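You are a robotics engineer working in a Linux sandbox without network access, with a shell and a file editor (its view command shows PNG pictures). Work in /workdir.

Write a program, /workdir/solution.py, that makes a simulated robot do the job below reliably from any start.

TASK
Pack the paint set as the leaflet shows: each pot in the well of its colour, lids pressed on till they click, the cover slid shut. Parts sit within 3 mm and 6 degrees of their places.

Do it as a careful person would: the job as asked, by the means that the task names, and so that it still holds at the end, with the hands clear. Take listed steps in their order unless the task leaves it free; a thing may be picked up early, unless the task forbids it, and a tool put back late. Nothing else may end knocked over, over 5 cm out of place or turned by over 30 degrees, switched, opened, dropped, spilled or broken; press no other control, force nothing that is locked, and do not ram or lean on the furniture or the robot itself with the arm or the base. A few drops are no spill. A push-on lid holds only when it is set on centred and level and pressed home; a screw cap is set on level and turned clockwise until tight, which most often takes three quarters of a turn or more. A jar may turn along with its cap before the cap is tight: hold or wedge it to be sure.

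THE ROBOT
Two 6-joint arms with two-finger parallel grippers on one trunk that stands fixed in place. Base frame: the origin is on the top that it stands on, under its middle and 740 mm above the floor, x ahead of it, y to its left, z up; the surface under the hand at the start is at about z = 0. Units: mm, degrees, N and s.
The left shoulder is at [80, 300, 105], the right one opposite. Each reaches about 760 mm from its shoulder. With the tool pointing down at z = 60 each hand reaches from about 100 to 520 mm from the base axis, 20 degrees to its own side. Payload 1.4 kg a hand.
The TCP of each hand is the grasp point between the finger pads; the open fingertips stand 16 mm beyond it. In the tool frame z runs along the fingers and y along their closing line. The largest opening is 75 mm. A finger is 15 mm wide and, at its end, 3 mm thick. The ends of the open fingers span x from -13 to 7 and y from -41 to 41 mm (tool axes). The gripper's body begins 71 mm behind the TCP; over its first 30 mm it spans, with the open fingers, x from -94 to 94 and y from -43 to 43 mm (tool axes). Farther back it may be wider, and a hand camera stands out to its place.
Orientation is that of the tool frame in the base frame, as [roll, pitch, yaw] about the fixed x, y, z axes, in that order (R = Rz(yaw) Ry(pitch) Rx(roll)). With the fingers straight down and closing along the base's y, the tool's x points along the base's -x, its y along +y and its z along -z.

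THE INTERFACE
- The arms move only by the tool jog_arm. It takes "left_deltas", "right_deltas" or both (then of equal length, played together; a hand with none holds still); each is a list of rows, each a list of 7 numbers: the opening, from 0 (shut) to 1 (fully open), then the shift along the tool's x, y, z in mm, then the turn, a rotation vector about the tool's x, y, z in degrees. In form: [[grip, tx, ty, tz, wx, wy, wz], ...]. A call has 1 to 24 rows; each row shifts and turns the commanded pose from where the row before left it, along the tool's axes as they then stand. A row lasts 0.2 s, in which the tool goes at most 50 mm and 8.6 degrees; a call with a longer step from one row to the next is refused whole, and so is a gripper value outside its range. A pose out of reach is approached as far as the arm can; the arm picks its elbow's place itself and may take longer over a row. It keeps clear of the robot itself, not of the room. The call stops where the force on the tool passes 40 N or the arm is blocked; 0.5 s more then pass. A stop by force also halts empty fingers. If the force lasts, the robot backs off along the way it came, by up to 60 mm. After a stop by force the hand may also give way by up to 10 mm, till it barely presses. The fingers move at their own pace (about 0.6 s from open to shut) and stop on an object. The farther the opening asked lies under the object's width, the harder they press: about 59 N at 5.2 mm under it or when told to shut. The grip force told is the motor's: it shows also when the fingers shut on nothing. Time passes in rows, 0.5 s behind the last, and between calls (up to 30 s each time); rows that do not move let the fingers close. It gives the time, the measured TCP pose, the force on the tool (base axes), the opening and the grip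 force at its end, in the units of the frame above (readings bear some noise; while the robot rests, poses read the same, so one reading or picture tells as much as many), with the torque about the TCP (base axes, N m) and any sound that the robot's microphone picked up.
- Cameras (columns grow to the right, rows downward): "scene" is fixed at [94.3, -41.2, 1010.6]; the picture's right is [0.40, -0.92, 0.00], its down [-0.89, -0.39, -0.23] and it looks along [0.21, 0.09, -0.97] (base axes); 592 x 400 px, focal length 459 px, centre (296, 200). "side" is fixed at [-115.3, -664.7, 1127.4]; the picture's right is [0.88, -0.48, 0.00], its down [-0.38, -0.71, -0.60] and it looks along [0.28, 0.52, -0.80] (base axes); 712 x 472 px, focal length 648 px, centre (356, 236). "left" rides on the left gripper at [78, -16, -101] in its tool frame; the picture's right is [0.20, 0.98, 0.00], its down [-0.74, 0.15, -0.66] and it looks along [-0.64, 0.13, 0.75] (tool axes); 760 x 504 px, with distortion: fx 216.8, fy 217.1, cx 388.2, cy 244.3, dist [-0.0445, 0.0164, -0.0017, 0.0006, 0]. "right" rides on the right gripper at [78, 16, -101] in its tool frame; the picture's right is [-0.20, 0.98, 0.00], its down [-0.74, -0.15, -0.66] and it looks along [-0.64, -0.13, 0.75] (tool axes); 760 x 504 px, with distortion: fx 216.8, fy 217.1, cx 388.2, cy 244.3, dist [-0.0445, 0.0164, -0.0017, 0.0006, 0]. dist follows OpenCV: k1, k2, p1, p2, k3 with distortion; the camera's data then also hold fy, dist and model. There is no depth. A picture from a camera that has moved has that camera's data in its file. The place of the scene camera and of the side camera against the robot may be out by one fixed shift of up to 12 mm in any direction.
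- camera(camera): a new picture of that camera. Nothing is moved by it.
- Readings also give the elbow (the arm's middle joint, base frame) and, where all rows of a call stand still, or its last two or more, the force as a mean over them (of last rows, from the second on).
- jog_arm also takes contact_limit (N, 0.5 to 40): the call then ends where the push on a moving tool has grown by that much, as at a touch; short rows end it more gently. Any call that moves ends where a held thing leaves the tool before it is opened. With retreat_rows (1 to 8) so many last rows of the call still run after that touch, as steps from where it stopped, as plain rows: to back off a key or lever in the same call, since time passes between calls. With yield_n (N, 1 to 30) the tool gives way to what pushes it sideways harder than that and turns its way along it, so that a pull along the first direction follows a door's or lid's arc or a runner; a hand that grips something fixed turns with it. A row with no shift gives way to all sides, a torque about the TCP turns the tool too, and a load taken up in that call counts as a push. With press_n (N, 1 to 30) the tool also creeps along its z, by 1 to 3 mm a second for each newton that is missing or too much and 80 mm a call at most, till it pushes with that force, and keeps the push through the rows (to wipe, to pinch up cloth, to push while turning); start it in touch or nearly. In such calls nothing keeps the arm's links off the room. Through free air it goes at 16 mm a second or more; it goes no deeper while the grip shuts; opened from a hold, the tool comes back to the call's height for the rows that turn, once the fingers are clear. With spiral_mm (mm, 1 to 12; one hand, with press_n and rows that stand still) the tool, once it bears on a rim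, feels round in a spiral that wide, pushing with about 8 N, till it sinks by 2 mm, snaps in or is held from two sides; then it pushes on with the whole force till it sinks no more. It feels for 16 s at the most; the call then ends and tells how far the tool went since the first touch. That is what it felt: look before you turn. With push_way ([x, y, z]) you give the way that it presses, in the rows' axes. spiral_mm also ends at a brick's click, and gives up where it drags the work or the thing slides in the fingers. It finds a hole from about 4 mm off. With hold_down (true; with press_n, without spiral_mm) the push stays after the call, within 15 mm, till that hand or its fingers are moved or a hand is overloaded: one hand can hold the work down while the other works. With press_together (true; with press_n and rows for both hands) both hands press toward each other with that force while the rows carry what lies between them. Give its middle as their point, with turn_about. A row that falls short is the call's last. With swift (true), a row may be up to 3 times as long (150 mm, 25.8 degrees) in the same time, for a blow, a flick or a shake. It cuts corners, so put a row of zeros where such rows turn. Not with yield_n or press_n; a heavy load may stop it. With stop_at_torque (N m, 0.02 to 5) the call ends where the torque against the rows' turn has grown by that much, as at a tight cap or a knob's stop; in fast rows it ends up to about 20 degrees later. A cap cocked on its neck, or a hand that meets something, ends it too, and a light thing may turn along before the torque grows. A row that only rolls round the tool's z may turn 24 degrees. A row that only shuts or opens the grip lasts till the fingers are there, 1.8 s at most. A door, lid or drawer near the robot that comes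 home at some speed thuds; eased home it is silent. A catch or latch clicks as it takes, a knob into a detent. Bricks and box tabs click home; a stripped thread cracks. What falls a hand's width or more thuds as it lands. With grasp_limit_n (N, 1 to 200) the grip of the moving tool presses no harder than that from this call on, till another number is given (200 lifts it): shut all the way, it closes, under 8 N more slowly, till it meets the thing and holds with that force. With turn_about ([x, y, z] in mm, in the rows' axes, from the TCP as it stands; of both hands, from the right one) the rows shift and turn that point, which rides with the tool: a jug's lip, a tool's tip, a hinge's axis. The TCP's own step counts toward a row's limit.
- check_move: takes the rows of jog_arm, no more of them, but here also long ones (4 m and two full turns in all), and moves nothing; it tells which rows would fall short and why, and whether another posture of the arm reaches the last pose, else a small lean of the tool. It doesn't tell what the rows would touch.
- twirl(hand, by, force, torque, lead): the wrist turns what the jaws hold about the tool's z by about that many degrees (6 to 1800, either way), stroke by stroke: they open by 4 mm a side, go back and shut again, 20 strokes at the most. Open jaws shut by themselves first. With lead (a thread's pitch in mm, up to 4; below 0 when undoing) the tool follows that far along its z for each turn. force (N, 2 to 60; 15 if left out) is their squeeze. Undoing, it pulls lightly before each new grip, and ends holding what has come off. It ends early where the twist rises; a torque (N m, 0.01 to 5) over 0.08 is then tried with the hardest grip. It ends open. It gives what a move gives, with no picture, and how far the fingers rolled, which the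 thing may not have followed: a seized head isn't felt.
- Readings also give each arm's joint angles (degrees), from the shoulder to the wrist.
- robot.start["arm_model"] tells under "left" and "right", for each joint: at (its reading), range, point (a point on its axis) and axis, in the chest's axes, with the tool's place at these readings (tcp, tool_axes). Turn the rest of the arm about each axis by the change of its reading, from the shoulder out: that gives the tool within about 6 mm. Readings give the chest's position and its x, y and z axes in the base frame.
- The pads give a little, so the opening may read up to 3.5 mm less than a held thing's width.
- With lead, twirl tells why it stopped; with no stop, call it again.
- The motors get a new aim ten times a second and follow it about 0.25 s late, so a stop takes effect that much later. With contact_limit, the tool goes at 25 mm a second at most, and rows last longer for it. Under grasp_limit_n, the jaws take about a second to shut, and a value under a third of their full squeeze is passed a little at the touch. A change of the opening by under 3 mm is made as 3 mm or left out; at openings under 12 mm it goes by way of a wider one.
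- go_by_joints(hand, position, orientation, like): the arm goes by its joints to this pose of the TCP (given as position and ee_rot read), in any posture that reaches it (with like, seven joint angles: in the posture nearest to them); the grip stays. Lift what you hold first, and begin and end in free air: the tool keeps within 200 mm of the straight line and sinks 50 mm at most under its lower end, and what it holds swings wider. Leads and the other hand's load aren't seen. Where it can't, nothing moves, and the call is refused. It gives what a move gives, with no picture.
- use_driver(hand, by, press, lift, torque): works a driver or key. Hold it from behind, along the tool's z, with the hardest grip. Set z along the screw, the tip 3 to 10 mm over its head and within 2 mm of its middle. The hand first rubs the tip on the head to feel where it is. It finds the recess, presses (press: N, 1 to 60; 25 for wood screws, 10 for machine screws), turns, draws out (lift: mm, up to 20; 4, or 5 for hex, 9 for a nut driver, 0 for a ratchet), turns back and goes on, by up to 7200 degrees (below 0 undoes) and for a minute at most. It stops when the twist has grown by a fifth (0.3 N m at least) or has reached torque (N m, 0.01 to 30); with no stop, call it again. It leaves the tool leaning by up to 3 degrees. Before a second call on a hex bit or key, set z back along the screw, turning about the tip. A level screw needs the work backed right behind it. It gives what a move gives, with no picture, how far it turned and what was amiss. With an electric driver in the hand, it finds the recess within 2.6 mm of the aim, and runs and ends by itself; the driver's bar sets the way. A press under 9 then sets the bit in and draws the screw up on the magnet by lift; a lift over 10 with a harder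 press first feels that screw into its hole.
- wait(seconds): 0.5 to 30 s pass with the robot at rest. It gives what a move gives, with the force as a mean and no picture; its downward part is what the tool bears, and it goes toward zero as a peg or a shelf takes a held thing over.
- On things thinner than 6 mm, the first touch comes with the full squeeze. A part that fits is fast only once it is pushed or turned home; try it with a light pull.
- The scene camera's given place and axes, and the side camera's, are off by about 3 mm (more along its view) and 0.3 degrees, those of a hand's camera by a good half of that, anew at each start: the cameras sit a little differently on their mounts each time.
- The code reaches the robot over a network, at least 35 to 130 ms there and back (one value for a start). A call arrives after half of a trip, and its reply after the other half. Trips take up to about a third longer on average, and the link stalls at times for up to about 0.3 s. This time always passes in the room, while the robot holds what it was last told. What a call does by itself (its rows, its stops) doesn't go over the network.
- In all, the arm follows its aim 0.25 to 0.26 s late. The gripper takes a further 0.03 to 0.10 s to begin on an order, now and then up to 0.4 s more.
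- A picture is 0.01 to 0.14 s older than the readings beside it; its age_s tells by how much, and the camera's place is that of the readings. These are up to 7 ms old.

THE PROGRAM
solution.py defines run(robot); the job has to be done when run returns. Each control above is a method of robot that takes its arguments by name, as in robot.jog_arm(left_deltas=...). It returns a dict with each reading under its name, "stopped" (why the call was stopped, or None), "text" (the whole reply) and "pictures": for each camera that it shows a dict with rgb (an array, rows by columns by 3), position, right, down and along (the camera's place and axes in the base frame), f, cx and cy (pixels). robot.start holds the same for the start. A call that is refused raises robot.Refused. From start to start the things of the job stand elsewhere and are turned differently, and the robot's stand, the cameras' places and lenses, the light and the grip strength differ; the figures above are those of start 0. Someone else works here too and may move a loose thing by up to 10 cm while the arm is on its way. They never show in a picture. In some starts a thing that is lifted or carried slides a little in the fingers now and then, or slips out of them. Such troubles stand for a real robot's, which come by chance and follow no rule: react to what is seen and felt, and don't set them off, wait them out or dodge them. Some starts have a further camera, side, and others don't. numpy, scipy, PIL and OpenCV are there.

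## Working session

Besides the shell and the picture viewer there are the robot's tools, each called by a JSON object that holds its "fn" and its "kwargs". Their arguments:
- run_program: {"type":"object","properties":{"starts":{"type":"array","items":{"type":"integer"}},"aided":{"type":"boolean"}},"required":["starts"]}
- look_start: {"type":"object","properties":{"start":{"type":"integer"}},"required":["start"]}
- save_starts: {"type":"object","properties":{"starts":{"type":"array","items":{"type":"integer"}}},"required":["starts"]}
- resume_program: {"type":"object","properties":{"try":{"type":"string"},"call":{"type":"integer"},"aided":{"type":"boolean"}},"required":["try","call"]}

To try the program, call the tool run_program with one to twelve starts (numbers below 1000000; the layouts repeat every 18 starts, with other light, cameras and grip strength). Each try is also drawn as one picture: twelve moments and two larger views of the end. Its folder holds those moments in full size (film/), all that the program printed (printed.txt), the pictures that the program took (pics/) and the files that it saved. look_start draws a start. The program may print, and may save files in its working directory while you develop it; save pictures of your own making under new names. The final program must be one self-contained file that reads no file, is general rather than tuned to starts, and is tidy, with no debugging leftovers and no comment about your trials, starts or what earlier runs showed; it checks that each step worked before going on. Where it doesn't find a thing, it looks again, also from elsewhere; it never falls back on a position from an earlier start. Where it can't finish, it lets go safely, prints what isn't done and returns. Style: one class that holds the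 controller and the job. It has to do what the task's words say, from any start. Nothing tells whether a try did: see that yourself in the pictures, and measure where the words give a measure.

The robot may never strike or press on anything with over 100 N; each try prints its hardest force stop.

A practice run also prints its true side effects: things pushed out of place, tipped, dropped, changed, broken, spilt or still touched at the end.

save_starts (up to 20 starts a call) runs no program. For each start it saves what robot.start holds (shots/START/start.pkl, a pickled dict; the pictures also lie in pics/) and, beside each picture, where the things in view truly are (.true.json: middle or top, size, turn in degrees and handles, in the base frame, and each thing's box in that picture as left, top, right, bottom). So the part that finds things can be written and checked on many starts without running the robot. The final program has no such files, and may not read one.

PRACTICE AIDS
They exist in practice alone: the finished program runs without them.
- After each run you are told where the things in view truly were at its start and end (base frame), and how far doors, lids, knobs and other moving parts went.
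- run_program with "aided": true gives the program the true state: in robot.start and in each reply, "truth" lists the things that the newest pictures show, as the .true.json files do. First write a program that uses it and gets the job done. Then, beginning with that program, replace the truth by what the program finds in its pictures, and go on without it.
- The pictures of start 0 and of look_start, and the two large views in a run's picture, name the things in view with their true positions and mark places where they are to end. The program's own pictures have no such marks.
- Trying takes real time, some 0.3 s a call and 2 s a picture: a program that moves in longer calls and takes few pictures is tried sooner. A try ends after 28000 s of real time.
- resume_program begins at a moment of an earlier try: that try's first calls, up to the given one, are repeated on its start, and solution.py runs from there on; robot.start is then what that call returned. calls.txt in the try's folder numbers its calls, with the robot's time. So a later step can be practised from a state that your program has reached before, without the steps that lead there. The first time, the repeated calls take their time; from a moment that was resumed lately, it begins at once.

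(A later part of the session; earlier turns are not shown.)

```bash
cd /workdir; cat src/p4_robot.py
```

```text
# ---------------------------------------------------------------- the job

FRICTION = np.array([0.25, 0.8, 0.65, 0.5, 0.45, 0.5])  # degrees by which each joint trails its command
FULL_WIDTH = 75.0
CRUISE = 66.0  # height of a load's underside on the way
PALM = box((-62, 12), (-62, 62), (-95, -55), DARK)
LEANS = (0, 6, 12, 18, 24, 30, 38)


def thing_of(name, kind, shape, home, grips, width, squeeze):
    """A part of the set: its home in the case, the ways to hold it, and its width and squeeze between the fingers."""
    holds = np.array([hold_at(*grip, lean) for grip in grips for lean in LEANS])
    return Record(name=name, kind=kind, shape=shape, home=home, holds=holds, leans=np.tile(LEANS, len(grips)),
                  width=width, squeeze=squeeze, pose=None, holder=None, seat=None)


def paint_set():
    """The parts in the leaflet's order."""
    long = divider_shape(87.6, [(x, 3.6) for x in SLOT_X], WOOD)
    short = divider_shape(57.55, [(BRUSH_Y, 7.5)], ORANGE)
    parts = [thing_of("long divider", "divider", long, at(0, SLOT_Y, FLOOR), [(-12, 0, 17, 0), (12, 0, 17, 180)], 4, 200)]
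    parts += [thing_of(f"short divider {k + 1}", "divider", short, at(x, 0, FLOOR, 90), [(4, 0, 17, 0), (8, 0, 17, 180)], 4, 200)
              for k, x in enumerate(SLOT_X)]
    parts += [thing_of(f"{name} pot", "pot", pot_shape(colour), at(x, WELL_Y, WELL_FLOOR), [(0, 0, 23, 0)], 30, 30)
              for x, (name, colour) in zip(WELL_X, PAINTS.items())]
    parts += [thing_of("brush", "brush", brush_shape(), at(0, BRUSH_Y, 21), [(-20, 0, 8, 0), (-21.5, 0, 8, 180)], 12, 30)]
    parts += [thing_of(f"lid of the {name} pot", "lid", lid_shape(), at(x, WELL_Y, WELL_FLOOR + 25), [(0, 0, 9, 0)], 32, 25)
              for x, name in zip(WELL_X, PAINTS)]
    parts += [thing_of("cover", "cover", cover_shape(), at(5, 0, SHELF), [(0, 0, 13, 0)], 40, 200)]
    return parts


class Packer:
    """Controller of the two arms and the packing job."""

    def __init__(self, robot):
        self.robot, self.reply = robot, robot.start
        self.arms = [Record(name=name, links=arm_links(robot.start, name), command=read_pose(robot.start, name),
                            offsets=np.zeros(6), mount=np.eye(4), width=FULL_WIDTH, load=None, in_hand=None,
                            calibrated=False)
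                     for name in ("left", "right")]
        self.parts = paint_set()
        self.case = thing_of("case", "case", case_shape(), None, [(0, s * 61.5, 41, h) for s in (-1, 1) for h in (0, 180)]
                             + [(-91.5, 0, 41, h) for h in (-90, 90)], 7, 200)
        self.rack = thing_of("rack", "rack", rack_shape(), None, [], 0, 0)
        for k, divider in enumerate(self.parts[:4]):
            divider.holder, divider.seat = self.rack, at(0, -35 * k, 3)
        self.fixtures, self.sightings = [], []

    # ------------------------------------------------------------ moving

    def read_angles(self, arm):
        return joint_angles(arm.links, read_pose(self.reply, arm.name))

    def angles(self, arm):
        read = self.read_angles(arm)
        return read + arm.offsets + sag(read)

    def tool(self, arm):
        return tool_pose(arm.links, self.angles(arm))

    def opening(self, arm):
        return self.reply[arm.name + "_grip_width"]

    def drive(self, arm, path, **options):
        """Sends joint angles, a row for each; tells whether the arm went all the way unhindered."""
        before, rows = arm.command, []
        path = np.asarray(path) - arm.offsets
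        for pose in tool_pose(arm.links, path - sag(path)):
            step = six_of(inv(before) @ pose)
            count = int(max(np.linalg.norm(step[:3]) / 48, np.linalg.norm(step[3:]) / 8.3)) + 1
            marks = before @ motion(np.outer(np.arange(count + 1) / count, step))
            rows += [[arm.width / FULL_WIDTH, *six] for six in six_of(inv(marks[:-1]) @ marks[1:]).tolist()]
            before = pose
        arm.command = before
        for first in range(0, len(rows), 24):
            self.reply = self.robot.jog_arm(**{arm.name + "_deltas": rows[first:first + 24]}, **options)
            if self.reply["stopped"] or "out of reach" in self.reply["text"]:
                arm.command = read_pose(self.reply, arm.name)
                return False
        return True

    def follow(self, arm, poses):
        """Takes the tool through poses, with each joint's command led by its friction."""
        path = joint_angles(arm.links, np.asarray(poses))
        if not (room(arm.links, path - arm.offsets) > 0).all():
            raise RuntimeError("a place is out of reach")
        steps = np.diff(np.vstack([self.angles(arm), path]), axis=0)
        return self.drive(arm, path + FRICTION * np.clip(steps / 0.02, -1, 1))

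    def glide(self, arm, *goals, pace=15.0):
        """Goes straight from one tool pose to the next, about pace mm a row."""
        start, poses = self.tool(arm), []
        for goal in goals:
            step = six_of(inv(start) @ goal)
            count = int(max(np.linalg.norm(step[:3]) / pace, np.linalg.norm(step[3:]) / (0.35 * pace))) + 2
            poses += list(start @ motion(np.outer(np.sin(np.arange(1, count + 1) / count * np.pi / 2), step)))
            start = goal
        return self.follow(arm, poses)

    def travel(self, arm, goal):
        """Goes to a tool pose by a way that clears everything on the table."""
        start, solids = self.tool(arm), self.obstacles()
        balls = hand_balls(arm.width if arm.load is None else arm.load.width)
        if arm.load is not None:
            points = apply(arm.in_hand, arm.load.shape.edges[::6, :3])
            balls = np.vstack([balls, np.column_stack([points, np.full(len(points), 2.0)])])
        best = (-np.inf, None)
        for height, dip in ((0, 0), (15, 0), (0, 50), (25, 50), (0, 120), (25, 120), (50, 200), (0, 300), (90, 300)):
            poses = arc(arm.links, start, goal, np.linspace(0, 1, 41), height, dip)
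            free = (clearance(apply(poses, balls[:, :3]), solids, 60) - balls[:, 3]).min(1)
            spare = room(arm.links, joint_angles(arm.links, poses))
            value = min(free.min() - min(10, free[0] - 1, free[-1] - 1), 10 * (spare.min() - min(4, spare[0], spare[-1])))
            best = max(best, (value, poses), key=lambda entry: entry[0])
            if value >= 0:
                break
        if best[0] < -6:
            raise RuntimeError("no free way leads there")
        steps = six_of(inv(best[1][:-1]) @ best[1][1:])
        count = int(max(np.linalg.norm(steps[:, :3], axis=1).sum() / 26, np.linalg.norm(steps[:, 3:], axis=1).sum() / 5.2)) + 2
        marks = np.interp((1 - np.cos(np.arange(1, count + 1) / count * np.pi)) / 2, (0, 1), (0, 40))
        whole = np.minimum(marks.astype(int), 39)
        if not self.follow(arm, best[1][whole] @ motion(steps[whole] * (marks - whole)[:, None])):
            raise RuntimeError(f"the {arm.name} arm was stopped on its way")

    def set_fingers(self, arm, width, **options):
        arm.width = width
        self.reply = self.robot.jog_arm(**{arm.name + "_deltas": [[width / FULL_WIDTH] + [0.0] * 6]}, **options)

    def park(self, arm):
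        """Draws an idle arm in over its own side of the table."""
        goal = hold_at(arm.links.base[0] + 170, arm.links.base[1], 150, 0, 25)
        if gap(self.tool(arm), goal) > 30:
            self.travel(arm, goal)

    # ------------------------------------------------------------ what stands where

    def place_of(self, thing):
        return thing.holder.pose @ thing.seat if thing.holder else thing.pose

    def shape(self, thing):
        """A thing's shape with all that it holds."""
        return joined(thing.shape, [(part.shape, part.seat) for part in self.parts if part.holder is thing])

    def obstacles(self, *ignored):
        """Solids of the fixtures and of the things on the table."""
        ignored += tuple(arm.load for arm in self.arms)
        things = [t for t in [self.case, self.rack] + self.parts if self.place_of(t) is not None
                  and not any(other is t or other and other is t.holder for other in ignored)]
        return self.fixtures + [s for t in things for s in moved(self.place_of(t), t.shape.solids)]

    # ------------------------------------------------------------ looking

    def look(self, arm):
        picture = self.robot.camera(camera=arm.name)["pictures"][arm.name]
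        tool, lens = self.tool(arm), inv(read_pose(self.reply, arm.name)) @ camera_pose(picture)
        view = view_of(picture, tool @ arm.mount @ lens, moved(tool, finger_shape(self.opening(arm)).solids + [PALM]))
        view.tool, view.arm, view.angles = tool, arm, self.read_angles(arm)
        view.load = [] if arm.load is None else moved(tool @ arm.in_hand, arm.load.shape.solids)
        return view

    def spot(self, view, thing, error):
        """Measures a thing that stands within about error mm of where it is believed; None if it is not seen there."""
        shape, slant = self.shape(thing), 0.7 if view.arm.calibrated else 3.0
        spread = spread_of(error, error, min(error, 6 * slant), slant, slant, 0.3 * error * bool(shape.period))
        blockers = view.load + [s for s in self.obstacles(thing) if s.colour != OTHER]
        start = fit_colours(view, shape, thing.pose, spread, blockers)[0] if error > 4 else None
        fit = fit_edges(view, shape, thing.pose, spread, blockers, start)
        if fit.count < 30 or fit.share < (0.68 if thing is self.case else 0.55):
            return None
        thing.pose = fit.pose
        if thing.kind in ("case", "cover", "rack") and np.trace(fit.spread[3:, 3:]) < 0.1:
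            self.sightings.append(Record(arm=self.arms.index(view.arm), thing=thing.name, angles=view.angles,
                                         seen=inv(view.tool) @ fit.pose))
        return fit

    def seek(self, view, thing, error):
        """Measures a thing, and searches round its place if it has been moved."""
        if self.spot(view, thing, error):
            return True
        before = thing.pose
        near = lambda points: np.linalg.norm(points[:, :2] - before[:2, 3], axis=1) < 140
        for score, thing.pose in find(view, self.shape(thing), near, 3):
            if score > 0.6 and self.spot(view, thing, 8):
                return True
        thing.pose = before
        return False

    def calibrate_camera(self, arm):
        """Finds where the hand's camera truly sits from how it sees the fingers."""
        pose, spread = np.eye(4), spread_of(1.6, 1.6, 2.0, 0.05, 0.05, 0.05)
        for width in (50.0, FULL_WIDTH):
            self.set_fingers(arm, width)
            picture = self.robot.camera(camera=arm.name)["pictures"][arm.name]
            view = view_of(picture, inv(read_pose(self.reply, arm.name)) @ camera_pose(picture))
            fit = fit_edges(view, finger_shape(self.opening(arm)), pose, spread)
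            pose, spread = fit.pose, fit.spread
        arm.mount = inv(pose)

    def calibrate_joints(self):
        """Finds the joints' offsets from all sightings: things stand level on the table and seldom move."""
        sightings = sorted(self.sightings, key=lambda s: s.thing)
        owner, seen = np.array([s.arm for s in sightings]), np.array([s.seen for s in sightings])
        angles = np.array([s.angles + sag(s.angles) for s in sightings])
        same = np.array([a.thing == b.thing for a, b in zip(sightings, sightings[1:])], bool)

        def misfit(offsets):
            tools = [tool_pose(arm.links, angles + part) for arm, part in zip(self.arms, offsets.reshape(2, 6))]
            poses = np.where(owner[:, None, None], tools[1], tools[0]) @ seen
            steps = six_of(inv(poses[:-1]) @ poses[1:])[same][:, [0, 1, 5]] / (1.5, 1.5, 0.35)
            level = np.column_stack([poses[:, 2, 3], np.degrees(poses[:, :2, 2]) / 0.3])
            return np.concatenate([steps.ravel(), level.ravel(), offsets / 2.5])

        offsets = np.concatenate([arm.offsets for arm in self.arms])
        for loss in ("soft_l1", "cauchy"):
            offsets = least_squares(misfit, offsets, loss=loss, f_scale=1.5).x
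        for arm, part in zip(self.arms, offsets.reshape(2, 6)):
            arm.offsets = part

    def calibrate(self, arm):
        """Looks at the case from several postures to learn how the arm's readings are off."""
        self.calibrate_camera(arm)
        found = 0
        for short, heading, lean, height in ((230, 0, 30, 150), (110, 45, 15, 130), (20, 85, 10, 115), (0, 0, 30, 130),
                                             (20, -85, 10, 115), (110, -45, 15, 130), (70, 0, 0, 115)):
            distance = np.linalg.norm(self.case.pose[:2, 3] - arm.links.base)
            radius = np.clip(distance - short, 150, 350 + 3 * lean)
            goal = at(*arm.links.base, 0, bearing(arm.links, self.case.pose)) @ hold_at(radius, 0, height, heading, lean)
            if self.merits(arm, goal[None], FULL_WIDTH + 30, self.obstacles(), 0)[0] > 0:
                self.travel(arm, goal)
                self.case.pose = levelled(self.case.pose)
                found += self.seek(self.look(arm), self.case, 14)
        if found < 3:
            raise RuntimeError(f"the {arm.name} hand's camera does not find the case")
        self.calibrate_joints()
        arm.calibrated = True
        last = self.sightings[-1]
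        self.case.pose = levelled(tool_pose(arm.links, last.angles + arm.offsets + sag(last.angles)) @ last.seen)

    # ------------------------------------------------------------ planning

    def merits(self, arm, tools, width, solids, lift):
        """How comfortably an arm takes tool poses, lifts from them and clears solids: up to 1, below 0 if it cannot."""
        spare = np.minimum(*[room(arm.links, joint_angles(arm.links, raised(tools, z))) for z in (0, lift)])
        merit = np.clip((spare - 5) / 15, -1, 1)
        balls, fit = hand_balls(width), merit > 0
        if solids and fit.any():
            free = (clearance(apply(tools[fit], balls[:, :3]), solids, 55) - balls[:, 3] * np.where(balls[:, 3] > 15, 1.2, 1)).min(-1)
            merit[fit] = np.minimum(merit[fit], np.clip((free - 0.5) / 4, -1, 1))
        return merit

    def stances(self, thing, pose, yaws):
        """The poses of a thing that look alike, given the turns that a round one may take."""
        turns = {0: yaws, 180: (0, 180), 360: (0,)}[thing.shape.period]
        return pose @ turn(2, np.array(turns, float))

    def plan(self, thing):
        """Chooses the arm, the hold and the thing's stance at both ends."""
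        source = self.place_of(thing)
        sources = self.stances(thing, levelled(source, source[2, 3]), np.arange(0, 360, 15))
        homes = self.stances(thing, thing.home, (0, 180, 15, -15, 165, 195))
        if thing.kind == "cover":
            homes = at(165) @ homes
        targets, best = self.case.pose @ homes, (0, None)
        for arm in self.arms:
            take = self.merits(arm, sources[:, None] @ thing.holds, thing.width + 16, self.obstacles(thing), CRUISE)
            put = self.merits(arm, targets[:, None] @ thing.holds, thing.width + 7, self.obstacles(thing), CRUISE - thing.home[2, 3])
            twist = np.abs(wrap(yaw_of(sources[:, None] @ thing.holds @ DOWN) - bearing(arm.links, source)))
            take = np.where(take > 0, take * (1 - twist / 900), take)
            value = np.minimum(take.max(0), put.max(0)) * (1 - np.abs(thing.leans - 8) / 120)
            k = value.argmax()
            plan = Record(arm=arm, hold=thing.holds[k], source=sources[take[:, k].argmax()], home=homes[put[:, k].argmax()])
            best = max(best, (value[k], plan), key=lambda entry: entry[0])
        if best[1] is None:
            raise RuntimeError(f"no arm can bring the {thing.name} to its place")
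        return best[1]

    # ------------------------------------------------------------ handling

    def pick(self, plan, thing):
        arm, hold = plan.arm, plan.hold
        if thing.holder:
            thing.seat = thing.seat @ turn(2, 180 * round(yaw_of(inv(self.place_of(thing)) @ plan.source) / 180))
        thing.pose, arm.width = plan.source, thing.width + 22
        self.travel(arm, raised(plan.source @ hold, CRUISE))
        if not self.seek(self.look(arm), thing.holder or thing, 10):
            raise RuntimeError(f"the {thing.name} is not where it was")
        self.glide(arm, raised(self.place_of(thing) @ hold, 12))
        if not self.spot(self.look(arm), thing.holder or thing, 2.5):
            raise RuntimeError(f"the {thing.name} is not seen from close by")
        self.glide(arm, self.place_of(thing) @ hold, pace=6)
        offset = inv(self.tool(arm)) @ self.place_of(thing) @ hold
        self.set_fingers(arm, 0, grasp_limit_n=thing.squeeze)
        if not thing.width - 4 < self.opening(arm) < thing.width + 3:
            raise RuntimeError(f"the fingers missed the {thing.name}")
        thing.holder = None
        arm.load, arm.in_hand = thing, motion(six_of(offset) * (1, 0, 1, 0, 1, 0)) @ inv(hold)
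        self.glide(arm, raised(self.tool(arm), 12), raised(self.tool(arm), CRUISE), pace=18)
        self.watch_load(self.look(arm))

    def watch_load(self, view, blockers=()):
        """Measures how the load sits in the fingers."""
        arm = view.arm
        firm, slid = [fit_edges(view, arm.load.shape, view.tool @ arm.in_hand,
                                spread_at(arm.in_hand, spread_of(shift, 0.3, shift, 0.3, swing, 0.25)), blockers)
                      for shift, swing in ((0.35, 0.25), (3.0, 4.0))]
        fit = slid if slid.score > firm.score + 12 else firm
        arm.in_hand = inv(view.tool) @ fit.pose
        view.load = moved(fit.pose, arm.load.shape.solids)
        return fit

    def watch(self, arm, error=3):
        """Measures the load and the case in one picture, and gives the load's pose in the case."""
        view = self.look(arm)
        if not self.seek(view, self.case, error):
            raise RuntimeError("the case is not seen")
        self.watch_load(view, moved(self.case.pose, self.shape(self.case).solids))
        return self.load_in_case(arm)

    def load_in_case(self, arm):
        return inv(self.case.pose) @ self.tool(arm) @ arm.in_hand

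    def aim(self, arm, place):
        """The tool pose that has the load at a pose in the case."""
        return self.case.pose @ place @ inv(arm.in_hand)

    def wiggle(self, arm, place, size, twist):
        """Feels round a pose in the case in widening circles."""
        phase = np.arange(1, 19) * np.pi / 3.5
        size_at = np.interp(np.arange(18), (0, 13, 17), (0.4, 1, 0))
        ways = place @ at(size[0] * size_at * np.cos(phase), size[1] * size_at * np.sin(phase), 0, twist * size_at * np.cos(phase))
        self.follow(arm, self.aim(arm, ways))

    def release(self, arm, height):
        thing = arm.load
        self.set_fingers(arm, thing.width + 7)
        arm.load = None
        self.glide(arm, raised(self.tool(arm), height))
```

```bash
cd /workdir; cat w/dev2.py w/exp6.py w/mk.sh w/show.py w/lib.py w/common.py w/ed.py; ls runs; cat runs/009_start0/printed.txt
```

```text
import pickle,traceback,time
np.set_printoptions(suppress=True,precision=1,linewidth=200)
LOG=[];CUR=Record(n=0,view=None)
_fit_edges=fit_edges
def fit_edges(view,shape,pose,spread,blockers=(),start=None):
    f=_fit_edges(view,shape,pose,spread,blockers,start)
    LOG.append(dict(n=CUR.n,pose=view.pose,tool=getattr(view,'tool',None),w=getattr(view,'w',None),shape=shape,prior=pose,spread=spread,blockers=blockers,start=start,fit=f))
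    return f
class Tap:
    def __init__(s,r): s.r=r; s.start=r.start; s.Refused=r.Refused
    def __getattr__(s,k):
        def f(**kw):
            CUR.n+=1; r=getattr(s.r,k)(**kw)
            if r.get('stopped') or 'out of reach' in r['text'] or r.get('sound') or 'click' in r['text'] or 'thud' in r['text']:
                print('  !!',CUR.n,k,r.get('stopped'),[l for l in r['text'].split('\n') if any(w in l for w in('short','click','thud','sound','heard'))])
            return r
        return f
class Dev(Packer):
    def look(s,arm):
        v=Packer.look(s,arm); v.w=s.opening(arm); return v
    def spot(s,view,thing,error):
        b=thing.pose; f=Packer.spot(s,view,thing,error); g=LOG[-1]['fit']
        if f is None or thing is not s.case or np.abs(six_of(inv(b)@g.pose)).max()>3: print(f'  {CUR.n} spot',thing.name,'OK' if f else 'FAIL',g.count,round(g.share,2),six_of(inv(b)@g.pose),'z',g.pose[2,3].round(1))
        return f
    def watch_load(s,view,blockers=()):
        b=view.arm.in_hand; f=Packer.watch_load(s,view,blockers); s.lastload=(f.count,round(float(f.share),2),six_of(inv(b)@view.arm.in_hand),'slid %.0f'%(LOG[-1]['fit'].score-LOG[-2]['fit'].score),six_of(inv(view.tool@b)@LOG[-1]['fit'].pose))
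        if not len(blockers): print(f'  {CUR.n} load',*s.lastload,'w',s.opening(view.arm))
        return f
    def watch(s,arm,*a):
        p=Packer.watch(s,arm,*a); print(f'  {CUR.n} watch',six_of(inv(s.home)@p),'| load',*s.lastload); return p
    def true_survey(s):
        T={}
        for t in s.robot.start['truth']: T.setdefault(t['name'],[]).append(at(*t['centre'][:2],t['foot_top_z'][0],t['yaw']))
        s.case.pose=T['paint case'][0]; P=s.parts; s.rack.pose=levelled(T['long divider'][0])
        v=view_of(s.robot.start['pictures']['scene'],camera_pose(s.robot.start['pictures']['scene'])); v2=view_of(s.robot.start['pictures']['side'],camera_pose(s.robot.start['pictures']['side']))
        from scipy.optimize import linear_sum_assignment
        g=grid(np.arange(-18,19,3),np.arange(-18,19,3),[25])
        M=np.array([[sum((labels_at(w,apply(q,g))==p.shape.colour).sum() for w in(v,v2)) for q in T['paint pot']] for p in P[4:8]])
        for i,j in zip(*linear_sum_assignment(-M)): P[4+i].pose=T['paint pot'][j]
        P[8].pose=T['chunky brush'][0]; P[13].pose=T['sliding cover'][0]
        for p,q in zip(P[9:13],T['pot lid']): p.pose=q
        s.fixtures=moved(at(5),[drum(50,0,70,OTHER),drum(24,0,900,OTHER)])
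def run(robot):
    s=Dev(Tap(robot)); t0=time.time()
    try: main(s)
    except Exception: traceback.print_exc()
    finally:
        pickle.dump(dict(log=LOG,sightings=s.sightings,arms=[(a.offsets,a.mount) for a in s.arms]),open('log.pkl','wb')); print('real',time.time()-t0)
def main(s):
    s.true_survey()
    for arm in s.arms:
        s.calibrate(arm); print(arm.name,arm.offsets,arm.mount[:3,3]); s.park(arm)
    for thing in s.parts[:13]:
        try: plan=s.plan(thing)
        except RuntimeError as e: print(e); continue
        arm=plan.arm; home=s.home=plan.home
        print('==',thing.name,arm.name,'lean',tilt_of(plan.hold@DOWN).round(),'home yaw',yaw_of(home).round())
        for o in s.arms:
            if o is not arm: s.park(o)
        s.pick(plan,thing)
        z=home[2,3]; up=lambda h,yaw=0: raised(home@turn(2,yaw),h-z)
        if thing.kind=='divider':
            tw=14 if thing is s.parts[0] else 20
            tw=max((tw,-tw),key=lambda t:room(arm.links,joint_angles(arm.links,s.aim(arm,up(CRUISE,t)))))
            s.travel(arm,s.aim(arm,up(CRUISE,tw))); s.watch(arm,6)
            s.glide(arm,s.aim(arm,up(57,tw)),s.aim(arm,up(37,tw)),s.aim(arm,up(37)),pace=10); s.watch(arm)
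            s.glide(arm,s.aim(arm,up(33)),s.aim(arm,up(24)),pace=4); print('  read',six_of(inv(home)@s.load_in_case(arm))); p=s.watch(arm)
            for k in range(2):
                if p[2,3]>26.5: s.wiggle(arm,up(25),(0,2),0.7); p=s.watch(arm)
            if p[2,3]>27: raise RuntimeError('stuck')
            s.glide(arm,s.aim(arm,up(z-3)),pace=6); s.watch(arm)
        else:
            touch={'pot':10,'brush':21,'lid':39}[thing.kind]
            s.travel(arm,s.aim(arm,up(CRUISE))); s.watch(arm,6)
            s.glide(arm,s.aim(arm,up(touch+5))); s.watch(arm)
            s.glide(arm,s.aim(arm,up(z-2)),pace=4); print('  read',six_of(inv(home)@s.load_in_case(arm))); p=s.watch(arm)
            if thing.kind!='brush' and p[2,3]>z+1.5: s.wiggle(arm,up(z-2),(2,2),0); p=s.watch(arm)
            if thing.kind=='lid':
                for d in(15,30,45,60):
                    s.glide(arm,s.aim(arm,up(z-d)),pace=20); print('  press',d,s.reply[arm.name+'_force'],six_of(inv(home)@s.load_in_case(arm)))
                    if 'click' in s.reply['text']: break
                s.drive(arm,[s.angles(arm)]); s.watch(arm)
        s.release(arm,CRUISE-z)
        v=s.look(arm); thing.holder,thing.seat=s.case,home; s.spot(v,s.case,4); thing.holder=None
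        f=fit_edges(v,thing.shape,s.case.pose@home,spread_of(2,2,2,1,1,1),moved(s.case.pose,s.shape(s.case).solids)); print('  RESULT',f.count,round(f.share,2),six_of(inv(s.case.pose@home)@f.pose))
        thing.holder=s.case
#!/bin/sh
cd /workdir; cat src/p[0-4]*.py w/dev2.py w/$1 > solution.py; python -c "import ast;ast.parse(open('/workdir/solution.py').read())"
from lib import *
# usage: show.py run n1,n2,.. [scale] [box]
def picof(run,n):
    ns=[int(l.split()[0]) for l in open(run+'/calls.txt') if l.strip().endswith('camera')]
    fs=sorted([f for f in glob.glob(run+'/pics/*.png') if '/000_' not in f],key=lambda f:int(f.split('/')[-1].split('_')[0]))
    return pic(fs[ns.index(n)][:-4])
def getview(run,e):
    p=picof(run,e['n'])
    hand=moved(e['tool'],finger_shape(e['w']).solids+[box((-62,12),(-62,62),(-95,-55))]) if e['tool'] is not None else ()
    return view_of(p,e['pose'],hand),p
def rundir(r): return glob.glob(f'/workdir/runs/{r}*')[0] if '_' not in r else f'/workdir/runs/{r}'
if __name__=='__main__':
    run=rundir(sys.argv[1]); L=pickle.load(open(run+'/log.pkl','rb'))['log']; ims=[]
    s=float(sys.argv[3]) if len(sys.argv)>3 else 1.5; box_=eval(sys.argv[4]) if len(sys.argv)>4 else (170,0,590,340)
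    for n in map(int,sys.argv[2].split(',')):
        es=[e for e in L if e['n']==n]
        if not es:
            p=picof(run,n); im=overlay(view_of(p,camera_pose(p)),[],s,box_,rgb=p['rgb'],gamma=.8)
        else:
            v,p=getview(run,es[0]); im=overlay(v,[(e['shape'],e['fit'].pose,e['blockers']) for e in es],s,box_,rgb=p['rgb'],gamma=.8)
        cv2.putText(im,str(n),(4,16),0,.6,(0,255,0),2); ims.append(im)
    montage(ims,'m.png',max(1,min(len(ims),int(1900/ims[0].shape[1]))),1,False)
import glob
for _f in sorted(glob.glob('/workdir/src/p[0-3]*.py')): exec(compile(open(_f).read(),_f,'exec'))
from common import load,truth,save,pic,montage,crop,scatter,pickle
import time,sys
np.set_printoptions(suppress=True,linewidth=200,precision=2)
PAL=np.array([(128,128,128),(255,255,255),(0,0,0),(220,180,130),(90,55,30),(255,120,0),(230,0,0),(255,240,0),(0,200,0),(0,60,255),(170,0,220),(0,220,220),(60,0,60)],np.uint8)
def overlay(view,items,s=2,box=None,flip=True,rgb=None,gamma=1):
    im=np.clip(view.rgb if rgb is None else rgb,0,255); im=(255*(im/255.)**gamma).astype(np.uint8); P=[]
    for it in items:
        pts,_=visible_edges(view,it[0],it[1],it[2] if len(it)>2 else ()); P.append(project(view,apply(it[1],pts))[0])
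    if box is None: box=(0,0,*view.size)
    elif np.isscalar(box):
        c=np.clip((np.vstack(P).min(0)+np.vstack(P).max(0))/2 if len(np.vstack(P)) else view.size/2,box/2,view.size-box/2).astype(int); box=(c[0]-box//2,c[1]-box//2,c[0]+box//2,c[1]+box//2)
    im=cv2.resize(im[box[1]:box[3],box[0]:box[2]],None,fx=s,fy=s,interpolation=cv2.INTER_CUBIC)
    for u,col in zip(P,[(255,0,255),(0,255,255),(0,255,0),(255,0,0)]*9):
        for a in u-box[:2]: cv2.circle(im,tuple((((a+.5)*s-.5)*16).round().astype(int)),14,col,-1,cv2.LINE_AA,4)
    return np.ascontiguousarray(im[::-1,::-1]) if flip else im
def tpose(t): return at(t['centre'][0],t['centre'][1],t['foot_top_z'][0],t['yaw'])
import os
if os.path.exists('/workdir/w/m.png'): os.remove('/workdir/w/m.png')
import cv2, numpy as np, pickle, json, glob
def load(i): return pickle.load(open(f'/workdir/shots/{i}/start.pkl','rb'))
def truth(i):
    th={}
    for f in glob.glob(f'/workdir/shots/{i}/pics/*.true.json'):
        for t in json.load(open(f))['things']:
            th[(t['name'],tuple(t['centre']))]=t
    return list(th.values())
def proj(p,X):
    X=np.asarray(X,float); d=X-np.asarray(p['position'])
    x=d@np.asarray(p['right']); y=d@np.asarray(p['down']); z=d@np.asarray(p['along'])
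    x=x/z;y=y/z
    if 'dist' in p:
        k1,k2,p1,p2,k3=p['dist']; r2=x*x+y*y; g=1+k1*r2+k2*r2*r2+k3*r2**3
        x,y=x*g+2*p1*x*y+p2*(r2+2*x*x), y*g+p1*(r2+2*y*y)+2*p2*x*y
    return np.stack([p['f']*x+p['cx'],p.get('fy',p['f'])*y+p['cy']],-1)
def planeview(p,O,U,V,w,h,s):
    u,v=np.meshgrid((np.arange(int(w*s))+.5)/s,(np.arange(int(h*s))+.5)/s)
    X=np.asarray(O,float)+u[...,None]*np.asarray(U,float)+v[...,None]*np.asarray(V,float)
    q=proj(p,X).astype(np.float32)
    return cv2.remap(p['rgb'],q[...,0],q[...,1],cv2.INTER_CUBIC)
def save(n,rgb): cv2.imwrite(n,rgb[...,::-1])
def pic(path):
    p=json.load(open(path+'.json')); p['rgb']=cv2.imread(path+'.png')[...,::-1].copy()
    for k in('position','right','down','along'): p[k]=np.array(p[k],float)
    return p
def montage(paths,out,cols=2,s=1.0,flip=True):
    ims=[]
    for f in paths:
        a=cv2.imread(f) if isinstance(f,str) else f[...,::-1]
        if flip: a=a[::-1,::-1]
        a=cv2.resize(a,None,fx=s,fy=s,interpolation=cv2.INTER_CUBIC if s>=1 else cv2.INTER_AREA)
        if isinstance(f,str): cv2.putText(a,f.split('/')[-1][:-4],(4,16),0,.55,(255,0,255),2)
        ims.append(a)
    H=max(i.shape[0] for i in ims);W=max(i.shape[1] for i in ims)
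    ims=[np.pad(i,((0,H-i.shape[0]),(0,W-i.shape[1]),(0,0))) for i in ims]
    while len(ims)%cols: ims.append(np.zeros_like(ims[0]))
    cv2.imwrite(out,np.vstack([np.hstack(ims[j:j+cols]) for j in range(0,len(ims),cols)]))
def crop(f,box,s,flip=True,gamma=1.0):
    a=cv2.imread(f) if isinstance(f,str) else f[...,::-1]
    if flip: a=a[::-1,::-1]
    x0,y0,x1,y1=box
    a=cv2.resize(a[y0:y1,x0:x1],None,fx=s,fy=s,interpolation=cv2.INTER_CUBIC)[...,::-1]
    return (255*(a/255.)**gamma).astype(np.uint8)
def scatter(x,y,c,xr,yr,xs,ys,size=(480,400)):
    im=np.full((size[1],size[0],3),30,np.uint8)
    X=lambda v:(v-xr[0])/(xr[1]-xr[0])*size[0]; Y=lambda v:size[1]-(v-yr[0])/(yr[1]-yr[0])*size[1]
    for v in np.arange(np.ceil(xr[0]/xs)*xs,xr[1],xs): cv2.line(im,(int(X(v)),0),(int(X(v)),size[1]),(70,70,70)); cv2.putText(im,'%g'%round(v,3),(int(X(v)),size[1]-3),0,.35,(255,255,255))
    for v in np.arange(np.ceil(yr[0]/ys)*ys,yr[1],ys): cv2.line(im,(0,int(Y(v))),(size[0],int(Y(v))),(70,70,70)); cv2.putText(im,'%g'%round(v,3),(0,int(Y(v))),0,.35,(255,255,255))
    a=X(np.asarray(x)).astype(int);b=Y(np.asarray(y)).astype(int); ok=(a>=0)&(a<size[0]-1)&(b>=0)&(b<size[1]-1)
    c=np.broadcast_to(c,(len(a),3))
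    for i in(0,1):
        for j in(0,1): im[b[ok]+i,a[ok]+j]=c[ok]
    return im
def sub(f,*pairs):
    f='/workdir/'+f; s=open(f).read()
    for a,b in zip(pairs[::2],pairs[1::2]):
        assert s.count(a)==1,(s.count(a),a); s=s.replace(a,b)
    open(f,'w').write(s)
def between(f,a,b,new):
    f='/workdir/'+f; s=open(f).read(); i=s.index(a); j=s.index(b,i) if b else len(s)
    open(f,'w').write(s[:i]+new+s[j:])
002_start7
003_start0
004_start11
004_start16
004_start7
004_start8
005_start12
006_start15
006_start3
006_start5
006_start9
007_start0
008_start0
009_start0
  6 spot case OK 482 0.9 [ 9.5 -3.1  5.4  1.1 -0.3 -2.1] z 5.4
  8 spot case OK 537 0.93 [-3.   0.1  1.5  0.1 -0.3  0.1] z 1.5
  12 spot case OK 528 0.93 [-0.9  5.8  0.8  0.7  0.1  0.3] z 0.8
  14 spot case OK 598 0.87 [ 9.2 -4.  -0.2 -0.2 -1.2 -0.8] z -0.2
  16 spot case OK 471 0.96 [-0.4  1.8  3.8  0.9 -1.1  0.6] z 3.8
  18 spot case OK 477 0.93 [-4.5 -1.3 -1.1 -0.  -0.8 -0.3] z -1.1
left [-0.  -0.7  0.7  0.7  0.6  2.8] [-0.5  1.3 -0. ]
  25 spot case OK 470 0.91 [-10.6   3.1  11.9   1.6   1.2   0.7] z 11.9
  27 spot case OK 514 0.92 [-1.6 -2.1  4.8  1.7  1.4  0.4] z 4.8
  29 spot case OK 550 0.92 [-0.3 -1.9  3.3  0.9  1.5  0.4] z 3.3
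  31 spot case OK 572 0.97 [ 4.3  3.1  3.4  1.3  0.7 -0.9] z 3.4
  35 spot case OK 539 0.93 [-2.1 -0.8  4.6  0.9  1.1  0.2] z 4.6
right [-0.2 -0.6  1.   1.2 -0.1 -1.2] [ 2.  -0.  -0.8]
== long divider left lean 0.0 home yaw 0.0
  40 spot rack OK 561 0.96 [-7.8  0.3 -1.3  1.3  0.6 -0.3] z -1.3
  42 spot rack OK 472 0.94 [ 0.9 -2.3  0.  -0.1 -0.1 -0.3] z -1.4
  46 load 46 0.97 [ 0.8  0.2  0.2 -0.  -0.  -0.1] slid 3 [ 1.4  0.1  1.3 -0.  -1.3 -0.2] w 3.1
  48 spot case OK 511 0.93 [ 4.3  2.8  0.6 -0.5  0.1 -1.1] z 0.6
  48 watch [ -4.1  -5.2  55.3   0.   -0.2 -13. ] | load 47 0.94 [-0.1  0.3 -0.2  0.  -0.1 -0.1] slid 5 [ 2.3  0.1  1.7 -0.  -1.  -0.2]
  50 watch [-0.6 -3.1 26.6 -0.5  0.4 -0.5] | load 48 0.9 [ 0.8 -0.1 -0.4 -0.  -0.1  0. ] slid 7 [ 1.   0.1 -1.9  0.  -0.5 -0. ]
  read [ 0.2 -0.8 16.7  0.1 -0.1 -0. ]
  52 watch [-0.1 -0.4 17.1 -0.1 -0.1  0.1] | load 46 0.89 [ 0.4 -0.  -0.2 -0.  -0.1  0. ] slid 7 [ 0.4  0.3 -2.5  0.   0.  -0. ]
  54 watch [-1.2  0.  13.5  0.2 -0.   0. ] | load 43 0.94 [-0.6  0.2 -0.3  0.  -0.   0. ] slid 10 [ 1.4  0.1  0.3 -0.   0.  -0. ]
  56 watch [-1.  -0.1 -2.3 -0.  -0.  -0.1] | load 42 0.94 [-0.2 -0.1 -0.1 -0.   0.  -0.1] slid 7 [ 2.  -0.2  1.  -0.  -0.  -0.1]
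  RESULT 76 0.97 [-0.4 -0.4  1.  -0.3  0.8  0.1]
== short divider 1 left lean 6.0 home yaw 90.0
  61 spot rack OK 383 0.97 [-0.1  1.7  0.9 -0.1 -0.1  0.5] z -0.4
  63 spot rack OK 378 0.9 [ 0.1 -1.4 -0.3  0.   0.1 -0.2] z -0.8
  67 load 50 0.94 [ 0.8  0.3  0.5 -0.2  0.  -0.1] slid -1 [ 1.   0.2  1.  -0.  -0.5 -0.2] w 3.0
  69 watch [ -0.9  -2.7  57.   -0.6   0.2 -20. ] | load 49 0.94 [ 0.5 -0.4  0.  -0.3 -0.1  0. ] slid 1 [ 1.3 -0.3 -0.1 -0.1 -1.2 -0.2]
  71 watch [ 0.1 -0.  26.8  0.3 -0.5 -0.7] | load 37 1.0 [-0.6  0.3  0.  -0.  -0.1 -0.1] slid 3 [ 0.1  0.2  1.1 -0.  -1.8 -0.3]
  read [-0.   0.2 18.4  0.3 -0.  -0.1]
  73 watch [ 0.3  1.1 19.1  0.3 -0.1  0. ] | load 32 0.95 [ 0.   0.2  0.2 -0.  -0.   0. ] slid -4 [ 1.   0.1  0.9 -0.  -1.8 -0.2]
  75 watch [-0.1  0.4 18.7  0.  -0.1  0.5] | load 25 1.0 [ 0.1 -0.3  0.  -0.  -0.1  0.2] slid 6 [ 2.4 -0.1 -1.3 -0.  -2.1 -0.1]
  77 watch [ 0.5  0.4 18.3 -0.2 -0.1  0.3] | load 30 0.87 [ 0.4  0.1 -0.2 -0.   0.   0. ] slid 2 [ 1.5  0.2 -0.8 -0.  -1.2 -0.2]
Traceback (most recent call last):
  File "solution.py", line 976, in run
    try: main(s)
         ~~~~^^^
  File "solution.py", line 1001, in main
    if p[2,3]>27: raise RuntimeError('stuck')
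                  ^^^^^^^^^^^^^^^^^^^^^^^^^^^
RuntimeError: stuck
real 123.36435723304749
```

```bash
cd /workdir/w; python show.py 009 71,73,75,77 2.2 "(170,40,590,340)"
```

```text
(no output)
```

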